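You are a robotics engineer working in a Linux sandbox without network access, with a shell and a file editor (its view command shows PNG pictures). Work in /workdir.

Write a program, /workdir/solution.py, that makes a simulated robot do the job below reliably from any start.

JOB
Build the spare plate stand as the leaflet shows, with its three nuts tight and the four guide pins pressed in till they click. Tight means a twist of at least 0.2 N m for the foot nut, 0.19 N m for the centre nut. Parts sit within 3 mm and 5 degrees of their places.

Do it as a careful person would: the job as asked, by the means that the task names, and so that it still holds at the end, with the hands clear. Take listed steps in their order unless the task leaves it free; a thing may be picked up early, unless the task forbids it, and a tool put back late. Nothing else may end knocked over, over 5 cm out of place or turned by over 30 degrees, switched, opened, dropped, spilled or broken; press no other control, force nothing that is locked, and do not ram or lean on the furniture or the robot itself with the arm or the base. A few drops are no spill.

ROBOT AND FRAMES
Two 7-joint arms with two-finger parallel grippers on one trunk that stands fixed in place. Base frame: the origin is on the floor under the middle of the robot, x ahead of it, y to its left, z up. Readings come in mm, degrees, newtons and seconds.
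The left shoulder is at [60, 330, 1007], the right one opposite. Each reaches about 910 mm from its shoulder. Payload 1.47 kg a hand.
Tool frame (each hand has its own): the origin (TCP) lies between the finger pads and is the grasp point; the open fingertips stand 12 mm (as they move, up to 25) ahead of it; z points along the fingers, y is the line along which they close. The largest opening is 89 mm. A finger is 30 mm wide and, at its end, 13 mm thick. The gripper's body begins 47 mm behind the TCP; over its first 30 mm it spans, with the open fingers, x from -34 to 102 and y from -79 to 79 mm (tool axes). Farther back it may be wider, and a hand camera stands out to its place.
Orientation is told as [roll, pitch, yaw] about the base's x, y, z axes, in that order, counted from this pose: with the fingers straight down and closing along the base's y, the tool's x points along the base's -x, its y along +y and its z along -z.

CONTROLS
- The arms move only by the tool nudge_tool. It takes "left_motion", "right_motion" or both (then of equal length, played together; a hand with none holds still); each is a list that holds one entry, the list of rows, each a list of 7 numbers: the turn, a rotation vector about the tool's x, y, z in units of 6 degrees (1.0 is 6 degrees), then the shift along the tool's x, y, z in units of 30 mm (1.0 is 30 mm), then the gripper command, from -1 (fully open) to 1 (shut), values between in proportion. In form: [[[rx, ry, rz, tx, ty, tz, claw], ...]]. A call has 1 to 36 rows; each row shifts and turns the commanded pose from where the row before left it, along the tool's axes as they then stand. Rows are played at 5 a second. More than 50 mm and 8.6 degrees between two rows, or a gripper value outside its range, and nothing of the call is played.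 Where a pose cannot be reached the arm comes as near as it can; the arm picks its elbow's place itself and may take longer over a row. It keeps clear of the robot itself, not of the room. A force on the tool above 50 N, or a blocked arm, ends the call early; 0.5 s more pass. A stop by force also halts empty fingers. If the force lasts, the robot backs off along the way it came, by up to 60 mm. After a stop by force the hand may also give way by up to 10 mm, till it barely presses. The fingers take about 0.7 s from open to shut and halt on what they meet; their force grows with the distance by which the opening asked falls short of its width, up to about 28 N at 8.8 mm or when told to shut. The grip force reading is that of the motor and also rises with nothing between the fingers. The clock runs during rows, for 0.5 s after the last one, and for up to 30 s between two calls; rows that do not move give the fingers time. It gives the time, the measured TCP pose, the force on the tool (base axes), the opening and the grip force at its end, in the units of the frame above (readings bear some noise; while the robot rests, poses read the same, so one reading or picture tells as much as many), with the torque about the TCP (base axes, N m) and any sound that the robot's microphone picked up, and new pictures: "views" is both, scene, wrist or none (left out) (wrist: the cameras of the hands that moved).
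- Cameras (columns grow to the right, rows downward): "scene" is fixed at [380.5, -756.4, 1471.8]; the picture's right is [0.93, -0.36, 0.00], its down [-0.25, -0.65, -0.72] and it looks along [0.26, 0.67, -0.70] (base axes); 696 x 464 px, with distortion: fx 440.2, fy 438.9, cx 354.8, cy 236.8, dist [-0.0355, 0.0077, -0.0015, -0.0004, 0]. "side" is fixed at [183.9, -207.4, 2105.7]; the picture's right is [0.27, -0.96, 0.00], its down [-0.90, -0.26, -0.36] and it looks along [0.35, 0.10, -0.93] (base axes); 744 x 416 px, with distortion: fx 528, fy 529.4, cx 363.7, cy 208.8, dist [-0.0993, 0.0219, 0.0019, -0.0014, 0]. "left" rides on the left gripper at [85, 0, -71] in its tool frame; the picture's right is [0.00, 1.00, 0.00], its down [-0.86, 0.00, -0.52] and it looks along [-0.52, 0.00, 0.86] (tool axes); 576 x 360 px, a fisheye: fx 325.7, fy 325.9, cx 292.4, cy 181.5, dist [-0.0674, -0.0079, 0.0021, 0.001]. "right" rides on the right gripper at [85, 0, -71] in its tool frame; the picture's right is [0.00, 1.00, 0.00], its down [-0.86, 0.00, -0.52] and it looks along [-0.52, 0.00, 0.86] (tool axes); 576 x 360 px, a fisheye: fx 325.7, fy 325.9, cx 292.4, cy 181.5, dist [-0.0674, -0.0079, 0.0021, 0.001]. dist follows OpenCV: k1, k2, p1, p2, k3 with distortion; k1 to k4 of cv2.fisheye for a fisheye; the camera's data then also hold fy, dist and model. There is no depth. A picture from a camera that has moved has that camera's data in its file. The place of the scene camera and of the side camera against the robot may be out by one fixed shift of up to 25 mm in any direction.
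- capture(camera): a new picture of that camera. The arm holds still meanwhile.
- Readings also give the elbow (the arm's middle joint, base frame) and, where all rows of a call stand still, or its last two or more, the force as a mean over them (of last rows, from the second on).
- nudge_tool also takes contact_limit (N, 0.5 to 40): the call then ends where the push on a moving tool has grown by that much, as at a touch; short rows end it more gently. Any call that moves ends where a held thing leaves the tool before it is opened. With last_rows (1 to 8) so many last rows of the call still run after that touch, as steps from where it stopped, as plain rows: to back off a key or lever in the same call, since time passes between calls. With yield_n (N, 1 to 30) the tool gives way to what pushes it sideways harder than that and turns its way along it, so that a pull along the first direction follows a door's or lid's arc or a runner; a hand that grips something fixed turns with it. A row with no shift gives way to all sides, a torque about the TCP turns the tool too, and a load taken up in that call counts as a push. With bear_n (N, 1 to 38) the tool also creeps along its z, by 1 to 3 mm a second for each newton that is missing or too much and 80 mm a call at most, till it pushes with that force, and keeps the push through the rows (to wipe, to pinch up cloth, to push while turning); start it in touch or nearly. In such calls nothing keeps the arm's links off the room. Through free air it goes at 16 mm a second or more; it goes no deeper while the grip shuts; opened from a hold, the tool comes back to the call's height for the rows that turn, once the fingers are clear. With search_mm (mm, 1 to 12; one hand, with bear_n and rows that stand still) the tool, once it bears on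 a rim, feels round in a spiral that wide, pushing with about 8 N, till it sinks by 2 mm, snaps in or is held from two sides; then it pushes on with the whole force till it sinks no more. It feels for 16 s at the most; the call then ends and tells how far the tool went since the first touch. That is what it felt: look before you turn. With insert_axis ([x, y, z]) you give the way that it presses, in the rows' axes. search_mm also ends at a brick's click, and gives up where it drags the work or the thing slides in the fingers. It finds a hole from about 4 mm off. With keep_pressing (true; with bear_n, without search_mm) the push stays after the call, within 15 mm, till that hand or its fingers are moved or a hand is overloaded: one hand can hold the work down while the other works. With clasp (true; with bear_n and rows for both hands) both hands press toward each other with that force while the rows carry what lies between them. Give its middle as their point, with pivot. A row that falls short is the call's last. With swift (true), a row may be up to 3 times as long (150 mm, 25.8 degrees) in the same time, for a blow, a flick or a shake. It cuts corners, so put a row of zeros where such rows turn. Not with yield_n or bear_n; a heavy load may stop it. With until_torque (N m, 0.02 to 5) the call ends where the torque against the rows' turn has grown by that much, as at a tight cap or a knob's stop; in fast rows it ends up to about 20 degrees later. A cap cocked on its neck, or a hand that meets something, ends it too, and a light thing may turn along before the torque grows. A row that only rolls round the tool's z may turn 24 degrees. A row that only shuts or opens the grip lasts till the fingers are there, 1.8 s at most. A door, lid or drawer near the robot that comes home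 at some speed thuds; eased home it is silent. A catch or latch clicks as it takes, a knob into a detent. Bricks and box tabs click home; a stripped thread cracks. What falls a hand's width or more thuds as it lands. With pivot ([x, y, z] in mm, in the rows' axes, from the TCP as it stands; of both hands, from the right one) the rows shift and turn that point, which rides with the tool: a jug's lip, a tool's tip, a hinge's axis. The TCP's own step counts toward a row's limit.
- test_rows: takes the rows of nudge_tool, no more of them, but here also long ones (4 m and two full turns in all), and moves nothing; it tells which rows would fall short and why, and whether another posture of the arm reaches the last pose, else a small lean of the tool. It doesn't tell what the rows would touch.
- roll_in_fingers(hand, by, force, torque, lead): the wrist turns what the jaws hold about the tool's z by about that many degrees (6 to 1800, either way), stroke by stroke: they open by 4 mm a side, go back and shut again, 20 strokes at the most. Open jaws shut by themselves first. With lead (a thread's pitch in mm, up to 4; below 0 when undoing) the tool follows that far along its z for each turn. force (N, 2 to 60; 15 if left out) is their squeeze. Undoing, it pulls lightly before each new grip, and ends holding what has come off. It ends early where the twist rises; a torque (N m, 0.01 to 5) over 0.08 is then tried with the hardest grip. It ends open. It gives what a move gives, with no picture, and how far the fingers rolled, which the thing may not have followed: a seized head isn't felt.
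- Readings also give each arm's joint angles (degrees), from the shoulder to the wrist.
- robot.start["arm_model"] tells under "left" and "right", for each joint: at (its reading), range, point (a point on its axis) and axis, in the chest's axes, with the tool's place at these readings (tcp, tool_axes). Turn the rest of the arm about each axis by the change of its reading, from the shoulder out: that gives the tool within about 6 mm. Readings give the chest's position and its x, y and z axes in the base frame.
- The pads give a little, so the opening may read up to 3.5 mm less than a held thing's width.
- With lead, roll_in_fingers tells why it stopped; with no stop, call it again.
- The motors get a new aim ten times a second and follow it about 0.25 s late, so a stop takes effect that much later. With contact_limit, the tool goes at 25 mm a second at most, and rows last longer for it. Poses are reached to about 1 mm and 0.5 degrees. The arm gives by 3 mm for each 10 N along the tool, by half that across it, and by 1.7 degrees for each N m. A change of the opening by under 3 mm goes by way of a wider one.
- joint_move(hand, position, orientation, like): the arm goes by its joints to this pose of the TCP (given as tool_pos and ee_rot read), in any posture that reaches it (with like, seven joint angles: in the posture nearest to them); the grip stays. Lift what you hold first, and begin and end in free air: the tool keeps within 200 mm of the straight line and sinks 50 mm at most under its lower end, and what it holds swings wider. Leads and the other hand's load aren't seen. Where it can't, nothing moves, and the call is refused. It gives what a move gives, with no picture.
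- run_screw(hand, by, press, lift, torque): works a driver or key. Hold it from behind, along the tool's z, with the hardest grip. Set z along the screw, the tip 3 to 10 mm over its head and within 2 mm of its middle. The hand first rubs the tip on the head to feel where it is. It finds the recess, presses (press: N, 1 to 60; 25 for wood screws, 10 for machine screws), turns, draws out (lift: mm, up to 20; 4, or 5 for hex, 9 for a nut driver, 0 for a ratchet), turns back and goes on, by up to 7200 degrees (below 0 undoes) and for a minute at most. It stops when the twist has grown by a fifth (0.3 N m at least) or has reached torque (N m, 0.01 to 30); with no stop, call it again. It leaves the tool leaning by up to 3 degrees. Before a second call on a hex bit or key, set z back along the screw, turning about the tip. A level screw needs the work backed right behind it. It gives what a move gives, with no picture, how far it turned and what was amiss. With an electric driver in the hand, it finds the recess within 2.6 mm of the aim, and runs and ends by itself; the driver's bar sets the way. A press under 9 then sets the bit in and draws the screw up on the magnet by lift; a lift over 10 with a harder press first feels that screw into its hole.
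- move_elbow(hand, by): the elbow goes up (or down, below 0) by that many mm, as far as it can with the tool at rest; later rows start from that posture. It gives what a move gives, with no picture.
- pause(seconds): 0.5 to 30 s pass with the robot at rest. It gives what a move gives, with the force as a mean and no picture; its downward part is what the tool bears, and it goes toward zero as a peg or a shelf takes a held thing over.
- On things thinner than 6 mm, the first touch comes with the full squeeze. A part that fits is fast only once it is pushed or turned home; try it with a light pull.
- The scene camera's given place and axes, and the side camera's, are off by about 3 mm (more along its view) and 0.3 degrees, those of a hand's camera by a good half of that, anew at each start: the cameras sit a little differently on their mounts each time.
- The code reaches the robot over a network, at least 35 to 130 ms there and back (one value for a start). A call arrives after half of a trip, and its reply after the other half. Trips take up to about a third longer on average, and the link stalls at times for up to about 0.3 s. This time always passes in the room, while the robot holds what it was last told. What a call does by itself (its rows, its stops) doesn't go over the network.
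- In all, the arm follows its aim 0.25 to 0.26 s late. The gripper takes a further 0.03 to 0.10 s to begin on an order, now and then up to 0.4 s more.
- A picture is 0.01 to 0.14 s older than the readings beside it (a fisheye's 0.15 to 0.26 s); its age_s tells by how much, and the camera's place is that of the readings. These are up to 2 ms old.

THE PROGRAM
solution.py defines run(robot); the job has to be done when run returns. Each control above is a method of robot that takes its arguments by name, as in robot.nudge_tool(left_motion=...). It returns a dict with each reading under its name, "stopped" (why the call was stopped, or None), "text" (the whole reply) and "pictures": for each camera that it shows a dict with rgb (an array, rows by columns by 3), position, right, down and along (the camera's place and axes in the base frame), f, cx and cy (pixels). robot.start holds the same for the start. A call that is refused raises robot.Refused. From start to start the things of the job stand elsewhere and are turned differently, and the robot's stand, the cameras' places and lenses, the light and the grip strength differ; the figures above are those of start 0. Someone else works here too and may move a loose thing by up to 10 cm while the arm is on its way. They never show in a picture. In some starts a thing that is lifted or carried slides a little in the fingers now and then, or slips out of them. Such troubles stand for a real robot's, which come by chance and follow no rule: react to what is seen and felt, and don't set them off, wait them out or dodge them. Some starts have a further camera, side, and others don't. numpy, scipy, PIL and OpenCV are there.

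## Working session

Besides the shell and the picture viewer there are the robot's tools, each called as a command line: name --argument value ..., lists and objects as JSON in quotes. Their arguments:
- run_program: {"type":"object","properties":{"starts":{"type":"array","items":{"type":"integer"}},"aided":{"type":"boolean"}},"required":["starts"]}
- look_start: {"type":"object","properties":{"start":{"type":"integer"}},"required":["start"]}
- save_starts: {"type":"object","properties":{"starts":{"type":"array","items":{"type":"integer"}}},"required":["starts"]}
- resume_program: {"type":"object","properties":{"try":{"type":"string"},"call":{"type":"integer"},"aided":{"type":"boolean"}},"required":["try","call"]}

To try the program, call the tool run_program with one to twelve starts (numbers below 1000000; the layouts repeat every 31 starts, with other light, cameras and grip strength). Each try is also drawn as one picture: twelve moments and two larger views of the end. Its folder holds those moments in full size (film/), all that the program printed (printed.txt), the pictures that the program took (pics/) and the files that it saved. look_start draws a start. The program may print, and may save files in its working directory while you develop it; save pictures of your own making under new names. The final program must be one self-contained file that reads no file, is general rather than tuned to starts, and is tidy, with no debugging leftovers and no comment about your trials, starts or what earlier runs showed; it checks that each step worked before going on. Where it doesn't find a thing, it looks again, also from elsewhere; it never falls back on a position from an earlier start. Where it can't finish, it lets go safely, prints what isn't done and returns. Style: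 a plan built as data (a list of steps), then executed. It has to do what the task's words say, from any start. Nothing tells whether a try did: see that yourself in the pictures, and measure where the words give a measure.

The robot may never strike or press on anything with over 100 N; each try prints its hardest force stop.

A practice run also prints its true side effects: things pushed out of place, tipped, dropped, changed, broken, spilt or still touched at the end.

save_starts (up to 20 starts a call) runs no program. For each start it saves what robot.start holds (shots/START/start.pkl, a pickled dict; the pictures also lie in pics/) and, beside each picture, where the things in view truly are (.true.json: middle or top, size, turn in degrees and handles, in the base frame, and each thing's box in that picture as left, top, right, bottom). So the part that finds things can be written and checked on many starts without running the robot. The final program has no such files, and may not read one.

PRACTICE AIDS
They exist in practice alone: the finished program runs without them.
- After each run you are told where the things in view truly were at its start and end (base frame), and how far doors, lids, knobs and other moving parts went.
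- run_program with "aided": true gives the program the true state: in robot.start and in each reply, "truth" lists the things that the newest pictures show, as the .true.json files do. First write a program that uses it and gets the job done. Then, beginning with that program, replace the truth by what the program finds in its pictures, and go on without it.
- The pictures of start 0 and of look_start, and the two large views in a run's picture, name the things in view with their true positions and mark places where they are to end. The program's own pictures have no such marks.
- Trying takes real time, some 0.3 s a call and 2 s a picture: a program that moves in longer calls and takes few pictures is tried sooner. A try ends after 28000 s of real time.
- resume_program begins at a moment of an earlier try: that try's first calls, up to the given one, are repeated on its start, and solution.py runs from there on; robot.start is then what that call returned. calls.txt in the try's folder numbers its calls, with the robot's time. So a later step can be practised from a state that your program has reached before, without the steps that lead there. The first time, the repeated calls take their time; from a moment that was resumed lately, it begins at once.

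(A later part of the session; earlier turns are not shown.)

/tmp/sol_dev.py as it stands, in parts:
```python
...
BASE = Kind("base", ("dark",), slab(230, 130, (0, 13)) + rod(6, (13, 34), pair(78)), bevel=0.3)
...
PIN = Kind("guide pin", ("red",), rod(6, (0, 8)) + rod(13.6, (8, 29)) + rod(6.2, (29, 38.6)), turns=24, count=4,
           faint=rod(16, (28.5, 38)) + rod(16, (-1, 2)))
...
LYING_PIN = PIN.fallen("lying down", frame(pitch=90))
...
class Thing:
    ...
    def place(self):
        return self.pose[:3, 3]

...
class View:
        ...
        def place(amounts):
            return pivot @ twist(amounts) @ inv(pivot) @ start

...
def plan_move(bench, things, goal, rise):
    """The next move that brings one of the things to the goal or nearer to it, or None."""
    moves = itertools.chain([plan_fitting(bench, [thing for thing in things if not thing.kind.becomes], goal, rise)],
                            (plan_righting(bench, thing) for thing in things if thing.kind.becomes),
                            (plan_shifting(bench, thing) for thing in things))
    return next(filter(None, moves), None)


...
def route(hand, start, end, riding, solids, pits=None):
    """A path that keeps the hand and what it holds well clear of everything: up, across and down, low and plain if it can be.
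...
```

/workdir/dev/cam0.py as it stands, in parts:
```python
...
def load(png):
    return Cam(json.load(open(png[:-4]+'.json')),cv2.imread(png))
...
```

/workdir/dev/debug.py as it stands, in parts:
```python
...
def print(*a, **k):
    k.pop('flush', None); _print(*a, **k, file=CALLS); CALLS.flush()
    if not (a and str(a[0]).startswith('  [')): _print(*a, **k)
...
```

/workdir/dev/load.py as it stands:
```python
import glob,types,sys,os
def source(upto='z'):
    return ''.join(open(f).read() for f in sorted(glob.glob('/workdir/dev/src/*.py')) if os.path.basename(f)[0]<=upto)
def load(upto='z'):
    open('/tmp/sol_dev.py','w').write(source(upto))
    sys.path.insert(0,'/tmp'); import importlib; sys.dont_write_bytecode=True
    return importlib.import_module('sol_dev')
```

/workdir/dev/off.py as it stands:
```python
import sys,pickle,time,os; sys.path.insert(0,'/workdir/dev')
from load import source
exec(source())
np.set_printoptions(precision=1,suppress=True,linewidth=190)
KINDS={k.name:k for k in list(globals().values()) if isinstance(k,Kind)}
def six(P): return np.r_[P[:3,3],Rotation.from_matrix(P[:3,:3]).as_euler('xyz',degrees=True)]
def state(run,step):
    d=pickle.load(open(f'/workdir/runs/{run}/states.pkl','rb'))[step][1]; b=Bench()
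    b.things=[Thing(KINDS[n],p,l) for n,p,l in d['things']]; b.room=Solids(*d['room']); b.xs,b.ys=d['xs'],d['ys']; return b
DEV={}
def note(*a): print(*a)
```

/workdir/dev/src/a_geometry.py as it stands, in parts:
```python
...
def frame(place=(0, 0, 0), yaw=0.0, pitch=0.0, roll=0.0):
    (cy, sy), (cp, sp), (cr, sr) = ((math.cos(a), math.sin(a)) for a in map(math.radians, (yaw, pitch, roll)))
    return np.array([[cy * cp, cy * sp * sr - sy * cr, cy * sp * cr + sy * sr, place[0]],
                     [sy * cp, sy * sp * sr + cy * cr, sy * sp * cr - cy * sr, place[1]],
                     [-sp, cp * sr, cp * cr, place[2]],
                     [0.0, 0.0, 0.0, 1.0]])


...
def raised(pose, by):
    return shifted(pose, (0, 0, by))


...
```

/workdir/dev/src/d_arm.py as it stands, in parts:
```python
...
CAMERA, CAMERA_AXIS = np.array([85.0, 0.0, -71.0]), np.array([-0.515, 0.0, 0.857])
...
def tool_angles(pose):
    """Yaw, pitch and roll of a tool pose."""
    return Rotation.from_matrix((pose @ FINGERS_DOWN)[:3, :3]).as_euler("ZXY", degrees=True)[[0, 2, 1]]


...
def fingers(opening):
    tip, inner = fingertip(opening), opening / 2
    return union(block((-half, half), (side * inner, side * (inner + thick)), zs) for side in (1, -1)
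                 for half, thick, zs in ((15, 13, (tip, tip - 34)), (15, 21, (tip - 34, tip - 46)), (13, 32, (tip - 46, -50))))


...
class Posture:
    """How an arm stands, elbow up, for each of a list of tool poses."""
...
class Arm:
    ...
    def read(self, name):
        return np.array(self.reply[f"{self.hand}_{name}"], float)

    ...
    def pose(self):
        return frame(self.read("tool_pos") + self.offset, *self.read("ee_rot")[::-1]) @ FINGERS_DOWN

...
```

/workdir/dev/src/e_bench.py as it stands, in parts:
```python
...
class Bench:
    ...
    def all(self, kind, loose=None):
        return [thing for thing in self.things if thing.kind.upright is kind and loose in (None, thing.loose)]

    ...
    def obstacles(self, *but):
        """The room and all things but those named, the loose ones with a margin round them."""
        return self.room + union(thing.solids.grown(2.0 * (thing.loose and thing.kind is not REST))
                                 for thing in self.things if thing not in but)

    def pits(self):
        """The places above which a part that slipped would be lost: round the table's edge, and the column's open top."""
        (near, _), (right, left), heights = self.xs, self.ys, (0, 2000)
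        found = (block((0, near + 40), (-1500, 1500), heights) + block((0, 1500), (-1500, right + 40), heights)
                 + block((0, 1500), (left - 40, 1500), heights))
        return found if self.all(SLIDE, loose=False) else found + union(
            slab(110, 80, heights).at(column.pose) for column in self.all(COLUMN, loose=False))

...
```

run_program --starts '[152,153,154,155,156,157,158,159,160,161,162,163]' --aided false

```text
start 152: the program ran to its end; ended at 1436 s after 688 calls; force stops 0; side effects: none; picture: runs/040_start152/film.png
truly, at the start (base frame, mm): stand column middle [660.0, 285.0, 808.0], turned -86.0 degrees; stand slide middle [479.0, 254.0, 785.0], turned -101.0 degrees; nest carrier middle [587.0, -181.0, 748.0], turned -89.0 degrees; nest rail middle [559.0, 438.0, 748.0], turned 180.0 degrees; nest rail middle [785.0, 269.0, 748.0], turned 105.0 degrees; foot nut middle [562.0, 287.0, 748.0], turned -129.0 degrees; foot nut middle [681.0, 63.0, 748.0], turned -93.0 degrees; centre nut middle [589.0, 183.0, 746.0], turned -121.0 degrees; guide pin middle [443.0, -306.0, 759.0], turned 69.0 degrees; guide pin middle [547.0, -480.0, 759.0], turned -51.0 degrees; guide pin middle [619.0, -325.0, 759.0], turned -100.0 degrees; guide pin middle [532.0, -306.0, 759.0], turned -95.0 degrees; wooden rest middle [520.0, -215.0, 746.0], turned -90.0 degrees; stand base middle [530.0, 25.0, 757.0], turned -90.0 degrees; parts holder middle [530.0, -380.0, 748.0], turned -90.0 degrees; leaflet middle [773.0, -268.0, 873.0], turned -91.0 degrees
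truly, at the end (base frame, mm): stand column middle [527.0, 26.0, 821.0], turned -89.0 degrees; stand slide middle [527.0, 26.0, 879.0], turned 91.0 degrees; nest carrier middle [527.0, 26.0, 911.0], turned -90.0 degrees; nest rail middle [558.0, 26.0, 921.0], turned 90.0 degrees; nest rail middle [496.0, 26.0, 921.0], turned 90.0 degrees; foot nut middle [529.0, -53.0, 767.0], turned 122.0 degrees; foot nut middle [526.0, 103.0, 767.0], turned 98.0 degrees; centre nut middle [527.0, 26.0, 919.0], turned -124.0 degrees; guide pin middle [477.0, 88.0, 925.0], turned 98.0 degrees; guide pin middle [578.0, -36.0, 925.0], turned -51.0 degrees; guide pin middle [477.0, -36.0, 925.0], turned 80.0 degrees; guide pin middle [577.0, 88.0, 924.0], turned 85.0 degrees; tin lid middle [430.0, 638.0, 757.0], turned -90.0 degrees
The stand is built.

start 153: the program ran to its end; ended at 1657 s after 824 calls; force stops 0; side effects: none; picture: runs/040_start153/film.png
truly, at the start (base frame, mm): stand column middle [767.0, 215.0, 808.0], turned -90.0 degrees; stand slide middle [673.0, 156.0, 785.0], turned 80.0 degrees; nest carrier middle [570.0, -258.0, 760.0], turned 123.0 degrees; nest rail middle [579.0, 380.0, 748.0], turned -122.0 degrees; nest rail middle [861.0, 112.0, 748.0], turned -118.0 degrees; foot nut middle [772.0, 7.0, 748.0], turned 133.0 degrees; foot nut middle [654.0, 301.0, 748.0], turned 36.0 degrees; centre nut middle [613.0, 140.0, 746.0], turned 178.0 degrees; guide pin middle [538.0, -383.0, 759.0], turned -82.0 degrees; guide pin middle [730.0, -411.0, 759.0], turned -82.0 degrees; guide pin middle [694.0, -218.0, 759.0], turned -64.0 degrees; guide pin middle [663.0, -513.0, 759.0], turned 51.0 degrees; wooden rest middle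 [580.0, -244.0, 746.0], turned -85.0 degrees; stand base middle [630.0, -25.0, 757.0], turned -90.0 degrees; parts holder middle [630.0, -430.0, 748.0], turned -90.0 degrees
truly, at the end (base frame, mm): stand column middle [628.0, -25.0, 821.0], turned -90.0 degrees; stand slide middle [628.0, -25.0, 879.0], turned 90.0 degrees; nest carrier middle [629.0, -25.0, 911.0], turned 90.0 degrees; nest rail middle [660.0, -25.0, 921.0], turned 90.0 degrees; nest rail middle [598.0, -25.0, 921.0], turned 90.0 degrees; foot nut middle [628.0, -103.0, 767.0], turned -143.0 degrees; foot nut middle [628.0, 53.0, 767.0], turned 105.0 degrees; centre nut middle [628.0, -25.0, 919.0], turned 149.0 degrees; guide pin middle [679.0, 37.0, 924.0], turned -113.0 degrees; guide pin middle [578.0, -87.0, 925.0], turned -66.0 degrees; guide pin middle [579.0, 37.0, 925.0], turned -94.0 degrees; guide pin middle [679.0, -87.0, 925.0], turned 50.0 degrees; tin lid middle [530.0, 588.0, 757.0], turned -90.0 degrees
lay the carrier on the slide: the part slipped out of the left hand
lay rail 1: the hand met something on its way down to the rail
The stand is built.

start 154: the program ran to its end; ended at 2022 s after 998 calls; force stops 0; side effects: none; picture: runs/040_start154/film.png
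truly, at the start (base frame, mm): stand column middle [591.0, 362.0, 808.0], turned 108.0 degrees; stand slide middle [691.0, 54.0, 785.0], turned -79.0 degrees; nest carrier middle [399.0, -220.0, 760.0], turned -82.0 degrees; nest rail middle [446.0, 199.0, 748.0], turned 18.0 degrees; nest rail middle [389.0, 305.0, 748.0], turned -78.0 degrees; foot nut middle [604.0, 94.0, 748.0], turned -18.0 degrees; foot nut middle [699.0, 203.0, 748.0], turned -27.0 degrees; centre nut middle [331.0, 16.0, 746.0], turned -62.0 degrees; guide pin middle [365.0, -354.0, 759.0], turned -52.0 degrees; guide pin middle [487.0, -493.0, 759.0], turned 105.0 degrees; guide pin middle [501.0, -446.0, 759.0], turned -72.0 degrees; guide pin middle [536.0, -233.0, 759.0], turned 52.0 degrees; wooden rest middle [399.0, -220.0, 746.0], turned -82.0 degrees; stand base middle [430.0, 25.0, 757.0], turned -90.0 degrees; leaflet middle [672.0, -294.0, 873.0], turned -90.0 degrees; parts holder middle [430.0, -380.0, 748.0], turned -90.0 degrees
truly, at the end (base frame, mm): stand column middle [430.0, 24.0, 821.0], turned -90.0 degrees; stand slide middle [430.0, 25.0, 879.0], turned -89.0 degrees; nest carrier middle [430.0, 24.0, 911.0], turned -89.0 degrees; nest rail middle [398.0, 24.0, 921.0], turned -89.0 degrees; nest rail middle [460.0, 25.0, 921.0], turned -89.0 degrees; foot nut middle [429.0, 103.0, 767.0], turned 151.0 degrees; foot nut middle [430.0, -53.0, 767.0], turned 133.0 degrees; centre nut middle [430.0, 25.0, 919.0], turned 54.0 degrees; guide pin middle [478.0, 87.0, 925.0], turned 8.0 degrees; guide pin middle [508.0, -186.0, 747.0], turned -141.0 degrees; guide pin middle [381.0, -39.0, 925.0], turned 126.0 degrees; guide pin middle [378.0, 85.0, 925.0], turned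 70.0 degrees; tin lid middle [330.0, 638.0, 757.0], turned -90.0 degrees; steriliser tin middle [330.0, 852.0, 758.0], turned -90.0 degrees
set the column on the base: the part slipped out of the left hand
put on the first foot nut: the part slipped out of the left hand
press in guide pin 4: the part slipped out of the right hand
press in guide pin 4: the right arm falls short of where it should go
press in guide pin 4: the part slipped out of the right hand
press in guide pin 4: the part slipped out of the right hand
press in guide pin 4: the right arm falls short of where it should go
press in guide pin 4: the right arm falls short of where it should go
press in guide pin 4: the right arm falls short of where it should go
press in guide pin 4: the right arm falls short of where it should go
Not done: press in guide pin 4, check the rails and pins, take the hands away

start 155: the program ran to its end; ended at 1924 s after 919 calls; force stops 0; side effects: none; picture: runs/040_start155/film.png
truly, at the start (base frame, mm): stand column middle [800.0, 82.0, 808.0], turned 49.0 degrees; stand slide middle [525.0, 131.0, 785.0], turned 162.0 degrees; nest carrier middle [543.0, -315.0, 757.0], turned 159.0 degrees; nest rail middle [693.0, 254.0, 748.0], turned -101.0 degrees; nest rail middle [555.0, 331.0, 748.0], turned -107.0 degrees; foot nut middle [770.0, -44.0, 748.0], turned 28.0 degrees; foot nut middle [615.0, 274.0, 748.0], turned 13.0 degrees; centre nut middle [650.0, 119.0, 746.0], turned -31.0 degrees; guide pin middle [682.0, -343.0, 759.0], turned -19.0 degrees; guide pin middle [701.0, -195.0, 759.0], turned 42.0 degrees; guide pin middle [500.0, -470.0, 759.0], turned -7.0 degrees; guide pin middle [664.0, -381.0, 759.0], turned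 179.0 degrees; stand base middle [580.0, -75.0, 757.0], turned -90.0 degrees; wooden rest middle [572.0, -294.0, 746.0], turned -114.0 degrees; tin lid middle [480.0, 538.0, 757.0], turned -90.0 degrees
truly, at the end (base frame, mm): stand column middle [579.0, -74.0, 821.0], turned 90.0 degrees; stand slide middle [579.0, -74.0, 879.0], turned -90.0 degrees; nest carrier middle [579.0, -74.0, 911.0], turned -90.0 degrees; nest rail middle [548.0, -73.0, 921.0], turned 90.0 degrees; nest rail middle [610.0, -74.0, 921.0], turned 90.0 degrees; foot nut middle [579.0, -153.0, 767.0], turned 62.0 degrees; foot nut middle [578.0, 3.0, 767.0], turned 84.0 degrees; centre nut middle [579.0, -74.0, 919.0], turned -80.0 degrees; guide pin middle [630.0, -12.0, 924.0], turned 10.0 degrees; guide pin middle [529.0, -12.0, 925.0], turned -134.0 degrees; guide pin middle [529.0, -136.0, 925.0], turned 38.0 degrees; guide pin middle [629.0, -136.0, 925.0], turned 118.0 degrees; tin lid middle [480.0, 538.0, 757.0], turned -90.0 degrees; steriliser tin middle [480.0, 752.0, 758.0], turned -90.0 degrees
lay rail 2: the part slipped out of the left hand
press in guide pin 3: the part slipped out of the right hand
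press in guide pin 3: the part slipped out of the right hand
The stand is built.

start 156: the program ran to its end; ended at 1450 s after 665 calls; force stops 0; side effects: none; picture: runs/040_start156/film.png
truly, at the start (base frame, mm): stand column middle [688.0, 232.0, 808.0], turned -69.0 degrees; stand slide middle [860.0, 172.0, 785.0], turned -156.0 degrees; nest carrier middle [609.0, -315.0, 755.0], turned 91.0 degrees; nest rail middle [528.0, 136.0, 748.0], turned 82.0 degrees; nest rail middle [809.0, 50.0, 748.0], turned -4.0 degrees; foot nut middle [540.0, 347.0, 748.0], turned -166.0 degrees; foot nut middle [708.0, -79.0, 748.0], turned 150.0 degrees; centre nut middle [688.0, 6.0, 746.0], turned 108.0 degrees; guide pin middle [506.0, -435.0, 759.0], turned 67.0 degrees; guide pin middle [620.0, -580.0, 759.0], turned -121.0 degrees; guide pin middle [500.0, -395.0, 759.0], turned 17.0 degrees; guide pin middle [503.0, -495.0, 759.0], turned -142.0 degrees; wooden rest middle [556.0, -288.0, 746.0], turned -115.0 degrees; parts holder middle [580.0, -480.0, 748.0], turned -90.0 degrees; stand base middle [580.0, -75.0, 757.0], turned -90.0 degrees; leaflet middle [814.0, -339.0, 873.0], turned -93.0 degrees
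truly, at the end (base frame, mm): stand column middle [579.0, -74.0, 821.0], turned -90.0 degrees; stand slide middle [579.0, -74.0, 879.0], turned 90.0 degrees; nest carrier middle [579.0, -74.0, 911.0], turned -90.0 degrees; nest rail middle [548.0, -74.0, 921.0], turned 89.0 degrees; nest rail middle [610.0, -75.0, 921.0], turned -90.0 degrees; foot nut middle [579.0, -153.0, 767.0], turned -170.0 degrees; foot nut middle [578.0, 3.0, 767.0], turned -50.0 degrees; centre nut middle [579.0, -74.0, 919.0], turned 164.0 degrees; guide pin middle [629.0, -12.0, 925.0], turned 110.0 degrees; guide pin middle [629.0, -136.0, 924.0], turned -106.0 degrees; guide pin middle [529.0, -12.0, 924.0], turned 167.0 degrees; guide pin middle [528.0, -136.0, 925.0], turned -110.0 degrees; tin lid middle [480.0, 538.0, 757.0], turned -90.0 degrees; steriliser tin middle [480.0, 752.0, 758.0], turned -90.0 degrees
The stand is built.

start 157: the program ran to its end; ended at 1448 s after 684 calls; force stops 0; side effects: none; picture: runs/040_start157/film.png
truly, at the start (base frame, mm): stand column middle [775.0, 385.0, 808.0], turned 82.0 degrees; stand slide middle [612.0, 322.0, 785.0], turned 55.0 degrees; nest carrier middle [557.0, -149.0, 760.0], turned -90.0 degrees; nest rail middle [555.0, 502.0, 748.0], turned -123.0 degrees; nest rail middle [694.0, 463.0, 748.0], turned -82.0 degrees; foot nut middle [637.0, 240.0, 748.0], turned -89.0 degrees; foot nut middle [806.0, 199.0, 748.0], turned -106.0 degrees; centre nut middle [533.0, 120.0, 746.0], turned 67.0 degrees; guide pin middle [725.0, -211.0, 759.0], turned -171.0 degrees; guide pin middle [729.0, -403.0, 759.0], turned -52.0 degrees; guide pin middle [692.0, -230.0, 759.0], turned -114.0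 degrees; guide pin middle [679.0, -109.0, 759.0], turned 175.0 degrees; wooden rest middle [590.0, -159.0, 746.0], turned -72.0 degrees; stand base middle [630.0, 75.0, 757.0], turned -90.0 degrees; parts holder middle [630.0, -330.0, 748.0], turned -90.0 degrees
truly, at the end (base frame, mm): stand column middle [629.0, 76.0, 821.0], turned -90.0 degrees; stand slide middle [629.0, 76.0, 879.0], turned -90.0 degrees; nest carrier middle [629.0, 76.0, 911.0], turned -90.0 degrees; nest rail middle [660.0, 76.0, 921.0], turned 90.0 degrees; nest rail middle [598.0, 76.0, 921.0], turned 90.0 degrees; foot nut middle [628.0, 153.0, 767.0], turned 28.0 degrees; foot nut middle [629.0, -3.0, 767.0], turned -65.0 degrees; centre nut middle [629.0, 76.0, 919.0], turned 108.0 degrees; guide pin middle [679.0, 138.0, 925.0], turned 173.0 degrees; guide pin middle [679.0, 14.0, 925.0], turned -52.0 degrees; guide pin middle [579.0, 14.0, 925.0], turned 52.0 degrees; guide pin middle [579.0, 137.0, 925.0], turned 175.0 degrees
The stand is built.

start 158: the program ran to its end; ended at 1478 s after 689 calls; force stops 0; side effects: none; picture: runs/040_start158/film.png
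truly, at the start (base frame, mm): stand column middle [754.0, 321.0, 808.0], turned -86.0 degrees; stand slide middle [778.0, 118.0, 785.0], turned -166.0 degrees; nest carrier middle [620.0, -215.0, 760.0], turned -90.0 degrees; nest rail middle [562.0, 378.0, 748.0], turned -41.0 degrees; nest rail middle [683.0, 348.0, 748.0], turned -89.0 degrees; foot nut middle [532.0, -7.0, 748.0], turned 56.0 degrees; foot nut middle [916.0, 255.0, 748.0], turned -74.0 degrees; centre nut middle [617.0, 229.0, 746.0], turned -43.0 degrees; guide pin middle [733.0, -94.0, 759.0], turned 65.0 degrees; guide pin middle [631.0, -475.0, 759.0], turned 140.0 degrees; guide pin middle [535.0, -267.0, 759.0], turned 160.0 degrees; guide pin middle [746.0, -286.0, 759.0], turned 28.0 degrees; wooden rest middle [620.0, -215.0, 746.0], turned -90.0 degrees; stand base middle [630.0, 25.0, 757.0], turned -90.0 degrees; parts holder middle [630.0, -380.0, 748.0], turned -90.0 degrees
truly, at the end (base frame, mm): stand column middle [628.0, 25.0, 821.0], turned -90.0 degrees; stand slide middle [629.0, 25.0, 879.0], turned 90.0 degrees; nest carrier middle [629.0, 25.0, 911.0], turned -90.0 degrees; nest rail middle [660.0, 25.0, 921.0], turned -90.0 degrees; nest rail middle [598.0, 24.0, 921.0], turned 90.0 degrees; foot nut middle [628.0, 103.0, 767.0], turned -64.0 degrees; foot nut middle [629.0, -53.0, 767.0], turned -75.0 degrees; centre nut middle [629.0, 25.0, 919.0], turned -75.0 degrees; guide pin middle [579.0, 87.0, 925.0], turned -39.0 degrees; guide pin middle [679.0, -37.0, 925.0], turned 125.0 degrees; guide pin middle [579.0, -37.0, 924.0], turned 160.0 degrees; guide pin middle [679.0, 87.0, 924.0], turned 43.0 degrees; tin lid middle [530.0, 638.0, 757.0], turned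 -90.0 degrees
The stand is built.

start 159: the program ran to its end; ended at 1492 s after 718 calls; force stops 0; side effects: none; picture: runs/040_start159/film.png
truly, at the start (base frame, mm): stand column middle [747.0, 236.0, 808.0], turned -88.0 degrees; stand slide middle [917.0, 187.0, 785.0], turned 44.0 degrees; nest carrier middle [660.0, -248.0, 757.0], turned 146.0 degrees; nest rail middle [533.0, 250.0, 748.0], turned 103.0 degrees; nest rail middle [629.0, 227.0, 748.0], turned -145.0 degrees; foot nut middle [574.0, 148.0, 748.0], turned -177.0 degrees; foot nut middle [856.0, 20.0, 748.0], turned 143.0 degrees; centre nut middle [744.0, -440.0, 746.0], turned 120.0 degrees; guide pin middle [716.0, -515.0, 759.0], turned 43.0 degrees; guide pin middle [533.0, -136.0, 759.0], turned 54.0 degrees; guide pin middle [548.0, -413.0, 759.0], turned -16.0 degrees; guide pin middle [623.0, -527.0, 759.0], turned -151.0 degrees; stand base middle [630.0, -25.0, 757.0], turned -90.0 degrees; wooden rest middle [605.0, -251.0, 746.0], turned -105.0 degrees
truly, at the end (base frame, mm): stand column middle [628.0, -25.0, 821.0], turned -90.0 degrees; stand slide middle [629.0, -25.0, 879.0], turned -90.0 degrees; nest carrier middle [629.0, -25.0, 911.0], turned -90.0 degrees; nest rail middle [660.0, -25.0, 921.0], turned 90.0 degrees; nest rail middle [598.0, -25.0, 921.0], turned 90.0 degrees; foot nut middle [628.0, 53.0, 767.0], turned -136.0 degrees; foot nut middle [629.0, -103.0, 767.0], turned 154.0 degrees; centre nut middle [629.0, -25.0, 919.0], turned 148.0 degrees; guide pin middle [679.0, -88.0, 924.0], turned 43.0 degrees; guide pin middle [579.0, 37.0, 924.0], turned 40.0 degrees; guide pin middle [679.0, 37.0, 925.0], turned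 -31.0 degrees; guide pin middle [579.0, -87.0, 925.0], turned -123.0 degrees; tin lid middle [530.0, 588.0, 757.0], turned -90.0 degrees
The stand is built.

start 160: the program ran to its end; ended at 1598 s after 745 calls; force stops 0; side effects: none; picture: runs/040_start160/film.png
truly, at the start (base frame, mm): stand column middle [804.0, 144.0, 808.0], turned -78.0 degrees; stand slide middle [598.0, 270.0, 785.0], turned -107.0 degrees; nest carrier middle [620.0, -165.0, 760.0], turned -90.0 degrees; nest rail middle [580.0, 467.0, 748.0], turned 104.0 degrees; nest rail middle [662.0, 459.0, 748.0], turned -105.0 degrees; foot nut middle [660.0, 352.0, 748.0], turned -77.0 degrees; foot nut middle [516.0, 49.0, 748.0], turned -135.0 degrees; centre nut middle [713.0, 241.0, 746.0], turned 170.0 degrees; guide pin middle [724.0, -135.0, 759.0], turned 97.0 degrees; guide pin middle [700.0, -293.0, 759.0], turned -53.0 degrees; guide pin middle [556.0, -265.0, 759.0], turned -24.0 degrees; guide pin middle [605.0, -413.0, 759.0], turned 55.0 degrees; stand base middle [630.0, 75.0, 757.0], turned -90.0 degrees; wooden rest middle [620.0, -165.0, 746.0], turned -90.0 degrees
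truly, at the end (base frame, mm): stand column middle [629.0, 75.0, 821.0], turned -90.0 degrees; stand slide middle [629.0, 75.0, 879.0], turned 90.0 degrees; nest carrier middle [629.0, 76.0, 911.0], turned -90.0 degrees; nest rail middle [660.0, 76.0, 921.0], turned -90.0 degrees; nest rail middle [598.0, 75.0, 921.0], turned -90.0 degrees; foot nut middle [629.0, -3.0, 767.0], turned 148.0 degrees; foot nut middle [628.0, 153.0, 767.0], turned 42.0 degrees; centre nut middle [629.0, 75.0, 919.0], turned 121.0 degrees; guide pin middle [579.0, 138.0, 924.0], turned 67.0 degrees; guide pin middle [579.0, 14.0, 925.0], turned 126.0 degrees; guide pin middle [680.0, 138.0, 924.0], turned 50.0 degrees; guide pin middle [679.0, 14.0, 924.0], turned 40.0 degrees
The stand is built.

start 161: the program ran to its end; ended at 1448 s after 698 calls; force stops 0; side effects: none; picture: runs/040_start161/film.png
truly, at the start (base frame, mm): stand column middle [692.0, 344.0, 808.0], turned 79.0 degrees; stand slide middle [519.0, 277.0, 785.0], turned 91.0 degrees; nest carrier middle [520.0, -156.0, 760.0], turned -97.0 degrees; nest rail middle [465.0, 447.0, 748.0], turned 54.0 degrees; nest rail middle [600.0, 303.0, 748.0], turned 87.0 degrees; foot nut middle [645.0, 144.0, 748.0], turned -22.0 degrees; foot nut middle [431.0, 4.0, 748.0], turned 135.0 degrees; centre nut middle [728.0, 59.0, 746.0], turned -70.0 degrees; guide pin middle [609.0, -412.0, 759.0], turned -20.0 degrees; guide pin middle [624.0, -211.0, 759.0], turned 63.0 degrees; guide pin middle [553.0, -403.0, 759.0], turned 138.0 degrees; guide pin middle [435.0, -268.0, 759.0], turned -24.0 degrees; wooden rest middle [520.0, -156.0, 746.0], turned -97.0 degrees; stand base middle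 [530.0, 75.0, 757.0], turned -90.0 degrees; parts holder middle [530.0, -330.0, 748.0], turned -90.0 degrees; leaflet middle [784.0, -215.0, 873.0], turned -90.0 degrees
truly, at the end (base frame, mm): stand column middle [529.0, 76.0, 821.0], turned -90.0 degrees; stand slide middle [529.0, 76.0, 879.0], turned 90.0 degrees; nest carrier middle [529.0, 76.0, 911.0], turned -90.0 degrees; nest rail middle [560.0, 76.0, 921.0], turned -90.0 degrees; nest rail middle [498.0, 76.0, 921.0], turned -90.0 degrees; foot nut middle [529.0, 153.0, 767.0], turned 19.0 degrees; foot nut middle [530.0, -3.0, 767.0], turned -169.0 degrees; centre nut middle [529.0, 76.0, 919.0], turned -106.0 degrees; guide pin middle [579.0, 13.0, 924.0], turned -34.0 degrees; guide pin middle [480.0, 138.0, 925.0], turned 75.0 degrees; guide pin middle [478.0, 14.0, 925.0], turned 4.0 degrees; guide pin middle [580.0, 137.0, 924.0], turned 49.0 degrees; tin lid middle [430.0, 688.0, 757.0], turned -90.0 degrees
The stand is built.

start 162: the program ran to its end; ended at 1623 s after 765 calls; force stops 0; side effects: none; picture: runs/040_start162/film.png
truly, at the start (base frame, mm): stand column middle [735.0, 328.0, 808.0], turned -22.0 degrees; stand slide middle [681.0, 152.0, 785.0], turned 162.0 degrees; nest carrier middle [566.0, -251.0, 760.0], turned -100.0 degrees; nest rail middle [546.0, 296.0, 748.0], turned 105.0 degrees; nest rail middle [845.0, 67.0, 748.0], turned -83.0 degrees; foot nut middle [585.0, 136.0, 748.0], turned -124.0 degrees; foot nut middle [479.0, 39.0, 748.0], turned -113.0 degrees; centre nut middle [772.0, -6.0, 746.0], turned -19.0 degrees; guide pin middle [543.0, -505.0, 759.0], turned -38.0 degrees; guide pin middle [503.0, -424.0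, 759.0], turned 132.0 degrees; guide pin middle [707.0, -186.0, 759.0], turned -91.0 degrees; guide pin middle [487.0, -479.0, 759.0], turned -85.0 degrees; wooden rest middle [566.0, -251.0, 746.0], turned -100.0 degrees; stand base middle [580.0, -25.0, 757.0], turned -90.0 degrees; parts holder middle [580.0, -430.0, 748.0], turned -90.0 degrees; leaflet middle [834.0, -315.0, 873.0], turned -90.0 degrees
truly, at the end (base frame, mm): stand column middle [579.0, -25.0, 821.0], turned -90.0 degrees; stand slide middle [579.0, -25.0, 879.0], turned 90.0 degrees; nest carrier middle [579.0, -25.0, 911.0], turned -90.0 degrees; nest rail middle [548.0, -25.0, 921.0], turned 90.0 degrees; nest rail middle [610.0, -25.0, 921.0], turned -90.0 degrees; foot nut middle [578.0, 53.0, 767.0], turned -32.0 degrees; foot nut middle [579.0, -103.0, 767.0], turned -22.0 degrees; centre nut middle [579.0, -25.0, 919.0], turned 9.0 degrees; guide pin middle [629.0, -88.0, 924.0], turned -23.0 degrees; guide pin middle [630.0, 36.0, 924.0], turned 146.0 degrees; guide pin middle [529.0, 37.0, 925.0], turned -166.0 degrees; guide pin middle [529.0, -87.0, 925.0], turned -41.0 degrees; tin lid middle [480.0, 588.0, 757.0], turned -90.0 degrees
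The stand is built.

start 163: the program ran to its end; ended at 1536 s after 713 calls; force stops 0; side effects: none; picture: runs/040_start163/film.png
truly, at the start (base frame, mm): stand column middle [795.0, 130.0, 808.0], turned -77.0 degrees; stand slide middle [636.0, 116.0, 785.0], turned -22.0 degrees; nest carrier middle [577.0, -330.0, 757.0], turned 31.0 degrees; nest rail middle [506.0, 146.0, 748.0], turned 66.0 degrees; nest rail middle [603.0, 243.0, 748.0], turned -87.0 degrees; foot nut middle [698.0, -42.0, 748.0], turned 137.0 degrees; foot nut middle [436.0, -78.0, 748.0], turned -88.0 degrees; centre nut middle [626.0, -356.0, 746.0], turned 169.0 degrees; guide pin middle [450.0, -309.0, 759.0], turned 134.0 degrees; guide pin middle [452.0, -378.0, 759.0], turned -98.0 degrees; guide pin middle [639.0, -486.0, 759.0], turned -32.0 degrees; guide pin middle [446.0, -230.0, 759.0], turned 44.0 degrees; wooden rest middle [517.0, -316.0, 746.0], turned -87.0 degrees; stand base middle [530.0, -75.0, 757.0], turned -90.0 degrees; tin lid middle [430.0, 538.0, 757.0], turned -90.0 degrees; parts holder middle [530.0, -480.0, 748.0], turned -90.0 degrees
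truly, at the end (base frame, mm): stand column middle [528.0, -74.0, 821.0], turned -89.0 degrees; stand slide middle [529.0, -75.0, 879.0], turned -89.0 degrees; nest carrier middle [529.0, -75.0, 911.0], turned 91.0 degrees; nest rail middle [497.0, -76.0, 921.0], turned -89.0 degrees; nest rail middle [560.0, -74.0, 921.0], turned -89.0 degrees; foot nut middle [529.0, -153.0, 767.0], turned 115.0 degrees; foot nut middle [526.0, 3.0, 767.0], turned 162.0 degrees; centre nut middle [529.0, -75.0, 919.0], turned 178.0 degrees; guide pin middle [578.0, -12.0, 924.0], turned -166.0 degrees; guide pin middle [479.0, -138.0, 924.0], turned -82.0 degrees; guide pin middle [580.0, -136.0, 925.0], turned -45.0 degrees; guide pin middle [477.0, -14.0, 924.0], turned 29.0 degrees; tin lid middle [430.0, 538.0, 757.0], turned -90.0 degrees; steriliser tin middle [430.0, 752.0, 758.0], turned -90.0 degrees
The stand is built.
```

```bash
cd /workdir && cp solution.py dev/final_v1.py && cp -r dev/src dev/src_bak13 && ls runs/040_start154/pics | tail -64 | grep png | tr '\n' ' '; echo; sed -n '800,1000p' runs/040_start154/calls.txt | awk '{printf "%s:%s ", $1, substr($4,1,3)}'; echo; ls -d runs/*start92 runs/*start30 runs/*start61 runs/*start123 2>/dev/null; cat runs/040_start154/pics/$(ls runs/040_start154/pics | grep json | tail -1) | head -c 600
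```

```text
825_right.png 829_right.png 833_right.png 840_right.png 843_right.png 848_right.png 852_right.png 856_right.png 860_right.png 869_right.png 877_right.png 882_right.png 886_right.png 891_right.png 902_right.png 906_right.png 910_right.png 913_right.png 917_right.png 921_right.png 930_right.png 933_right.png 937_right.png 941_right.png 945_right.png 950_right.png 963_right.png 970_right.png 973_right.png 977_right.png 981_right.png 994_right.png 
800:pau 801:cap 802:nud 803:nud 804:nud 805:nud 806:nud 807:nud 808:nud 809:pau 810:cap 811:nud 812:nud 813:nud 814:nud 815:nud 816:nud 817:pau 818:cap 819:nud 820:joi 821:nud 822:pau 823:cap 824:nud 825:nud 826:pau 827:cap 828:nud 829:nud 830:pau 831:cap 832:nud 833:nud 834:nud 835:nud 836:nud 837:mov 838:joi 839:nud 840:mov 841:pau 842:cap 843:nud 844:mov 845:pau 846:cap 847:nud 848:mov 849:pau 850:cap 851:nud 852:pau 853:cap 854:nud 855:nud 856:pau 857:cap 858:nud 859:nud 860:pau 861:cap 862:nud 863:nud 864:nud 865:nud 866:nud 867:mov 868:pau 869:cap 870:nud 871:pau 872:cap 873:nud 874:mov 875:pau 876:cap 877:nud 878:mov 879:pau 880:cap 881:nud 882:nud 883:pau 884:cap 885:nud 886:nud 887:nud 888:pau 889:cap 890:nud 891:nud 892:mov 893:nud 894:mov 895:nud 896:nud 897:nud 898:nud 899:mov 900:nud 901:pau 902:cap 903:nud 904:nud 905:nud 906:nud 907:nud 908:pau 909:cap 910:nud 911:pau 912:cap 913:nud 914:nud 915:pau 916:cap 917:nud 918:nud 919:pau 920:cap 921:nud 922:nud 923:mov 924:nud 925:mov 926:nud 927:nud 928:nud 929:nud 930:nud 931:pau 932:cap 933:nud 934:nud 935:nud 936:nud 937:nud 938:pau 939:cap 940:nud 941:pau 942:cap 943:nud 944:nud 945:pau 946:cap 947:nud 948:nud 949:pau 950:cap 951:nud 952:nud 953:nud 954:nud 955:nud 956:nud 957:nud 958:nud 959:pau 960:cap 961:nud 962:nud 963:nud 964:nud 965:nud 966:pau 967:cap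 968:nud 969:pau 970:cap 971:nud 972:nud 973:pau 974:cap 975:nud 976:nud 977:nud 978:pau 979:cap 980:nud 981:nud 982:nud 983:nud 984:nud 985:nud 986:nud 987:nud 988:pau 989:cap 990:nud 991:nud 992:nud 993:nud 994:nud 995:pau 996:cap 997:nud 998:mov 
runs/032_start92
{"position": [428.4, -96.9, 840.3], "right": [0.783, 0.6221, 0.0093], "down": [0.3418, -0.4425, 0.8291], "along": [0.5198, -0.646, -0.559], "f": 325.7, "cx": 292.4, "cy": 181.5, "fy": 325.9, "dist": [-0.0674, -0.0079, 0.0021, 0.001], "model": "fisheye", "age_s": 0.207}
```

View /workdir/runs/040_start154/film.png

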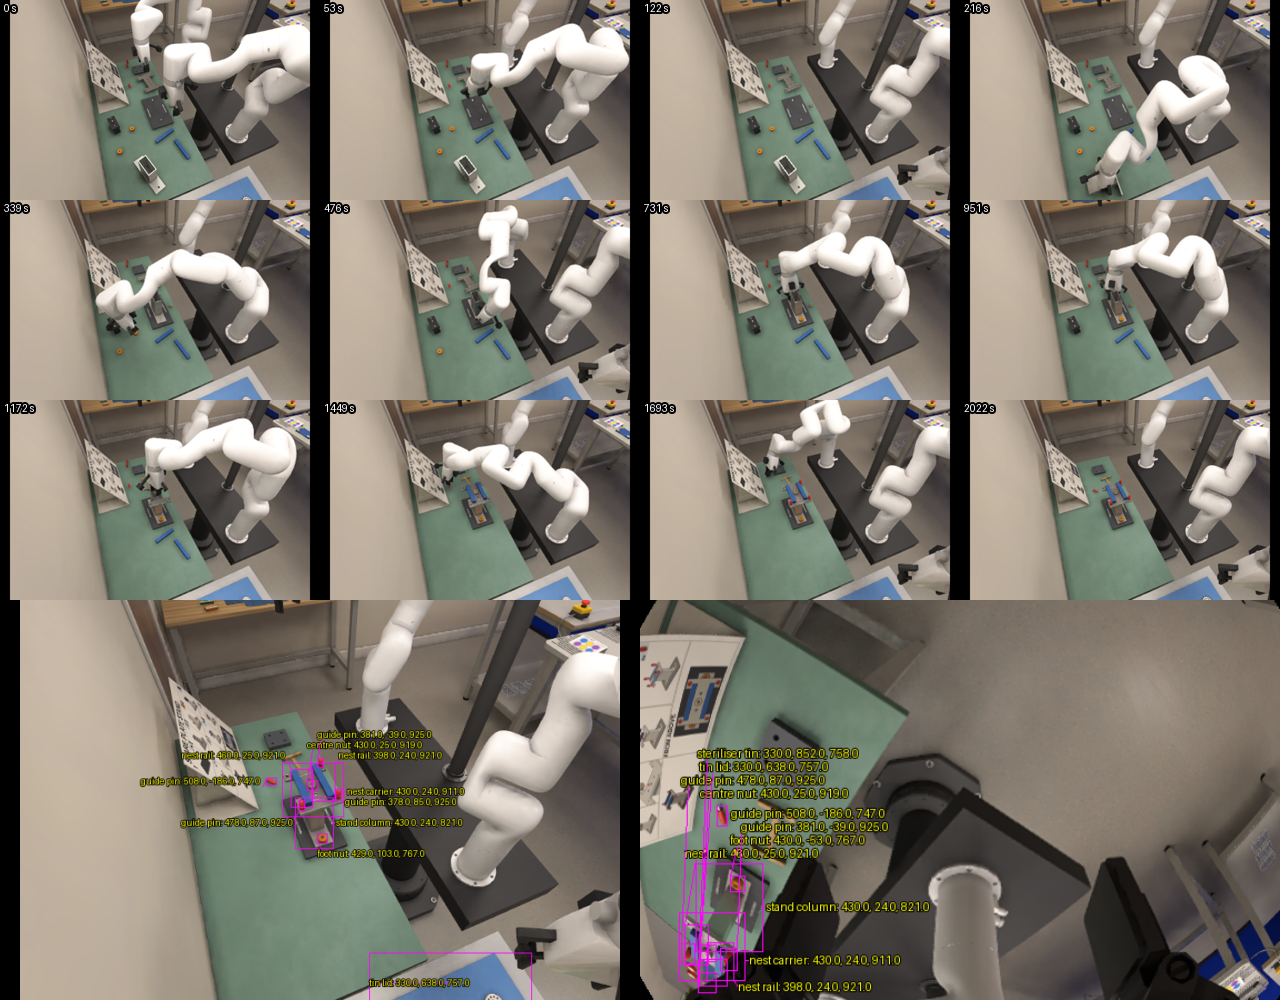

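```bash
cd /workdir && cat > dev/t5.py <<'E'
exec(open('/workdir/dev/off.py').read())
import json,glob
for f in sorted(glob.glob('/workdir/runs/040_start154/pics/*_right.json'))[-26:]:
    j=json.load(open(f)); C=np.array([j['right'],j['down'],j['along']]).T
    M=np.array([[0,1,0],[-.857,0,-.515],[-.515,0,.857]]).T
    P=np.eye(4); P[:3,:3]=Rotation.from_matrix(C@M.T).as_matrix(); P[:3,3]=j['position']-P[:3,:3]@CAMERA
    print(f.split('/')[-1][:3],P[:3,3].round(),tool_angles(P).round(),Posture('right',P).joints[0].round())
b=state('032_start92','end'); print([(t.kind.name,t.place.round()) for t in b.things if t.loose or t.kind in (BASE,)])
pins=b.all(PIN); t=min(pins,key=lambda t:norm(t.place[:2]-(480,-38)))
t.kind,t.loose=LYING_PIN,True; goal=t.pose.copy()
for yaw in (-141,39,-51,129):
    t.pose=frame((508,-186,740),yaw); t0=time.time(); m=plan_move(b,[t],goal,28)
    print(yaw,m.purpose,m.hand,round(m.cost,1),(t.pose@m.held)[:3,3],tool_angles(t.pose@m.held),(m.goal@m.held)[:3,3],tool_angles(m.goal@m.held),'%.0fs'%(time.time()-t0))
    s,e=raised(t.pose@m.held,25),raised(m.goal@m.held,45)
    path=route(m.hand,s,e,fingers(14),b.obstacles(t),b.pits()); Q=Posture(m.hand,np.array(path))
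    for p,j,st in list(zip(path,Q.joints,Q.strain))[::3]: print('   ',p[:3,3].round(),tool_angles(p).round(),j.round(),round(st,1))
E
OMP_NUM_THREADS=1 timeout 300 python dev/t5.py
```

```text
852 [ 514. -350.  828.] [ 11. -25.  -0.] [ -2.   2.   0. 151.  23.   4. 146.]
856 [ 514. -351.  776.] [ 12. -25.   0.] [ -1.  13.   0. 150.  29.  -4. 139.]
860 [ 514. -351.  770.] [ 12. -25.  -0.] [ -1.  14.   0. 150.  29.  -6. 139.]
869 [ 518. -352.  819.] [ 12. -25.  -0.] [ -2.   5.   0. 150.  25.   2. 142.]
877 [ 513. -351.  802.] [ 12. -28.  -0.] [ -1.   8.   0. 152.  32.  -3. 137.]
882 [ 513. -351.  832.] [ 12. -25.  -0.] [ -2.   2.   0. 151.  24.   5. 144.]
886 [ 514. -349.  774.] [ 12. -25.  -0.] [ -1.  13.   0. 150.  27.  -5. 141.]
891 [ 514. -350.  771.] [ 12. -25.   0.] [ -1.  14.   0. 150.  29.  -5. 139.]
902 [ 464. -133.  939.] [-97.  12.   0.] [ 22.  -6.   0. 130.  13.  51. -69.]
906 [ 425. -174.  938.] [-157.   31.    0.] [ 23. -29.   0. 162.  -0.  16.   0.]
910 [ 482. -175.  938.] [143.  12.   0.] [ 25.  -6.   0. 130. -14.  51.  70.]
913 [ 465. -304.  825.] [-138.   -0.   -0.] [  4.   2.   0. 141.   0.  37. -38.]
917 [ 466. -307.  771.] [-138.   -0.   -0.] [  3.  10.   0. 142.   0.  28. -39.]
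921 [ 466. -307.  767.] [-139.   -1.    0.] [  3.  11.   0. 142.  -1.  27. -37.]
930 [563. -75. 971.] [-95.  12.  -0.] [ 23.  14.   0. 101.  12.  60. -67.]
933 [ 526. -117.  970.] [-156.   31.    0.] [ 25.  -9.   0. 139.  -1.  19.   1.]
937 [ 583. -118.  971.] [144.  12.  -0.] [ 26.  13.   0. 101. -12.  60.  67.]
941 [ 494. -180.  830.] [-51. -25.  -0.] [ 27.   9.   0. 133. -40.  40. -70.]
945 [ 498. -180.  777.] [-52. -25.  -0.] [ 26.  17.   0. 132. -47.  35. -62.]
950 [ 497. -179.  771.] [-52. -25.   0.] [ 26.  18.   0. 132. -48.  34. -60.]
963 [ 496. -177.  817.] [-52. -25.   0.] [ 27.  11.   0. 132. -42.  39. -67.]
970 [ 498. -177.  800.] [-52. -26.  -0.] [ 27.  14.   0. 132. -45.  38. -64.]
973 [ 496. -179.  832.] [-52. -25.   0.] [ 27.   9.   0. 133. -40.  40. -69.]
977 [ 496. -178.  775.] [-52. -25.   0.] [ 26.  18.   0. 132. -47.  34. -61.]
981 [ 497. -178.  770.] [-52. -25.   0.] [ 26.  18.   0. 132. -49.  34. -60.]
994 [ 495. -181.  812.] [-52. -25.   1.] [ 26.  11.   0. 133. -43.  37. -67.]
[('base', array([429.,  25., 740.])), ('parts holder', array([ 431., -380.,  740.]))]
-141 tip left 4.5 [ 501.2 -191.5  771.2] [ 39. -25.   0.] [ 374.  -154.   768.1] [-135.   65.    0.] 2s
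    [ 501. -192.  813.] [ 39. -25.   0.] [ 57.  56.   0.  60. -27.  69. -73.] 0.3
    [ 474. -183.  813.] [ 59. -15.   0.] [ 56.  54.   0.  62. -15.  72. -60.] 0.2
    [ 447. -175.  813.] [79. -6.  0.] [ 54.  45.   0.  76.  -5.  62. -45.] 0.1
    [ 419. -167.  813.] [99.  4.  0.] [ 54.  35.   0.  95.   3.  46. -29.] 0.1
    [ 392. -159.  813.] [119.  14.   0.] [ 56.  27.   0. 113.   3.  27.  -8.] 0.0
    [ 374. -154.  813.] [139.  23.   0.] [ 57.  23.   0. 124. -23.  13.  37.] 0.3
    [ 374. -154.  813.] [159.  33.   0.] [ 59.  23.   0. 121. -61.  21.  93.] 0.3
    [ 374. -154.  813.] [179.  43.   0.] [ 67.  27.   0. 115. -69.  41. 122.] 0.5
    [ 374. -154.  813.] [-161.   52.    0.] [ 74.  37.   0. 102. -61.  64. 133.] 0.8
    [ 374. -154.  813.] [-142.   62.    0.] [ 77.  53.   0.  77. -53.  89. 136.] 0.9
39 stage right 2.3 [ 508.  -186.   767.3] [-141.    0.    0.] [ 381.8 -146.2  767.3] [180.   0.   0.] 3s
    [ 508. -186.  812.] [-141.    0.    0.] [ 18.  14.   0. 128.  -0.  38. -21.] 0.1
    [ 445. -166.  812.] [-160.    0.    0.] [ 23.   6.   0. 139.   0.  35.   4.] 0.0
    [ 382. -146.  812.] [180.   0.   0.] [ 30.  -2.   0. 149.   0.  34.  30.] 0.1
-51 tip right 8.7 [ 520.9 -202.   770.7] [129. -18.   0.] [370.6 195.2 779.8] [150.  72.   0.] 2s
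    [ 521. -202.  831.] [129. -18.   0.] [  9.  19.   0. 116.  19.  56.  48.] 0.1
    [ 521. -202.  935.] [129. -18.   0.] [  8.  10.   0. 110.  16.  71.  53.] 0.1
    [ 509. -171. 1005.] [131. -11.   0.] [ 15.   4.   0. 106.  10.  76.  61.] 0.2
    [ 475.  -80. 1005.] [135.  10.   0.] [ 35.   0.   0. 111. -10.  67.  84.] 0.2
    [ 440.   12. 1005.] [140.  30.   0.] [ 55.   7.   0. 106. -32.  72. 106.] 0.3
    [ 405.  104. 1005.] [145.  51.   0.] [ 71.  22.   0.  92. -49.  86. 118.] 0.4
    [ 371.  195. 1005.] [150.  72.   0.] [ 82.  44.   0.  70. -64. 102. 120.] 0.5
    [371. 195. 897.] [150.  72.   0.] [ 81.  52.   0.  72. -63.  96. 129.] 0.7
129 tip right 4.1 [ 502.5 -179.2  771.2] [-51. -25.   0.] [370.1 195.5 768.1] [150.  65.  -0.] 2s
    [ 488. -193.  796.] [-51. -25.   0.] [ 25.  12.   0. 136. -46.  35. -65.] 0.2
    [ 474. -207.  861.] [-51. -25.   0.] [ 25.  -0.   0. 139. -38.  42. -75.] 0.2
    [ 474. -207.  958.] [-51. -25.   0.] [ 27. -10.   0. 133. -30.  56. -85.] 0.2
    [ 470. -191. 1023.] [-57. -21.   0.] [ 29. -11.   0. 122. -23.  69. -85.] 0.2
    [ 458. -143. 1023.] [-76. -11.   0.] [ 30.  -5.   0. 113. -10.  75. -70.] 0.2
    [ 445.  -95. 1023.] [-96.   0.   0.] [ 31.  -5.   0. 114.   0.  72. -53.] 0.1
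    [ 433.  -46. 1023.] [-115.   11.    0.] [ 35.  -9.   0. 120.   6.  60. -33.] 0.1
    [ 420.    2. 1023.] [-134.   22.    0.] [ 42. -13.   0. 129.   2.  42.  -6.] 0.0
    [ 408.   50. 1023.] [-153.   33.    0.] [ 51. -12.   0. 132. -24.  32.  41.] 0.1
    [ 395.   99. 1023.] [-172.   43.   -0.] [ 62.  -3.   0. 123. -52.  45.  87.] 0.2
    [ 383.  147. 1023.] [169.  54.  -0.] [ 74.  14.   0. 104. -59.  70. 110.] 0.3
    [ 370.  196. 1023.] [150.  65.   0.] [ 81.  40.   0.  69. -59.  99. 116.] 0.4
    [370. 196. 918.] [150.  65.   0.] [ 80.  47.   0.  74. -59.  93. 126.] 0.6
    [370. 196. 813.] [150.  65.   0.] [ 79.  57.   0.  72. -59.  88. 133.] 0.8
```

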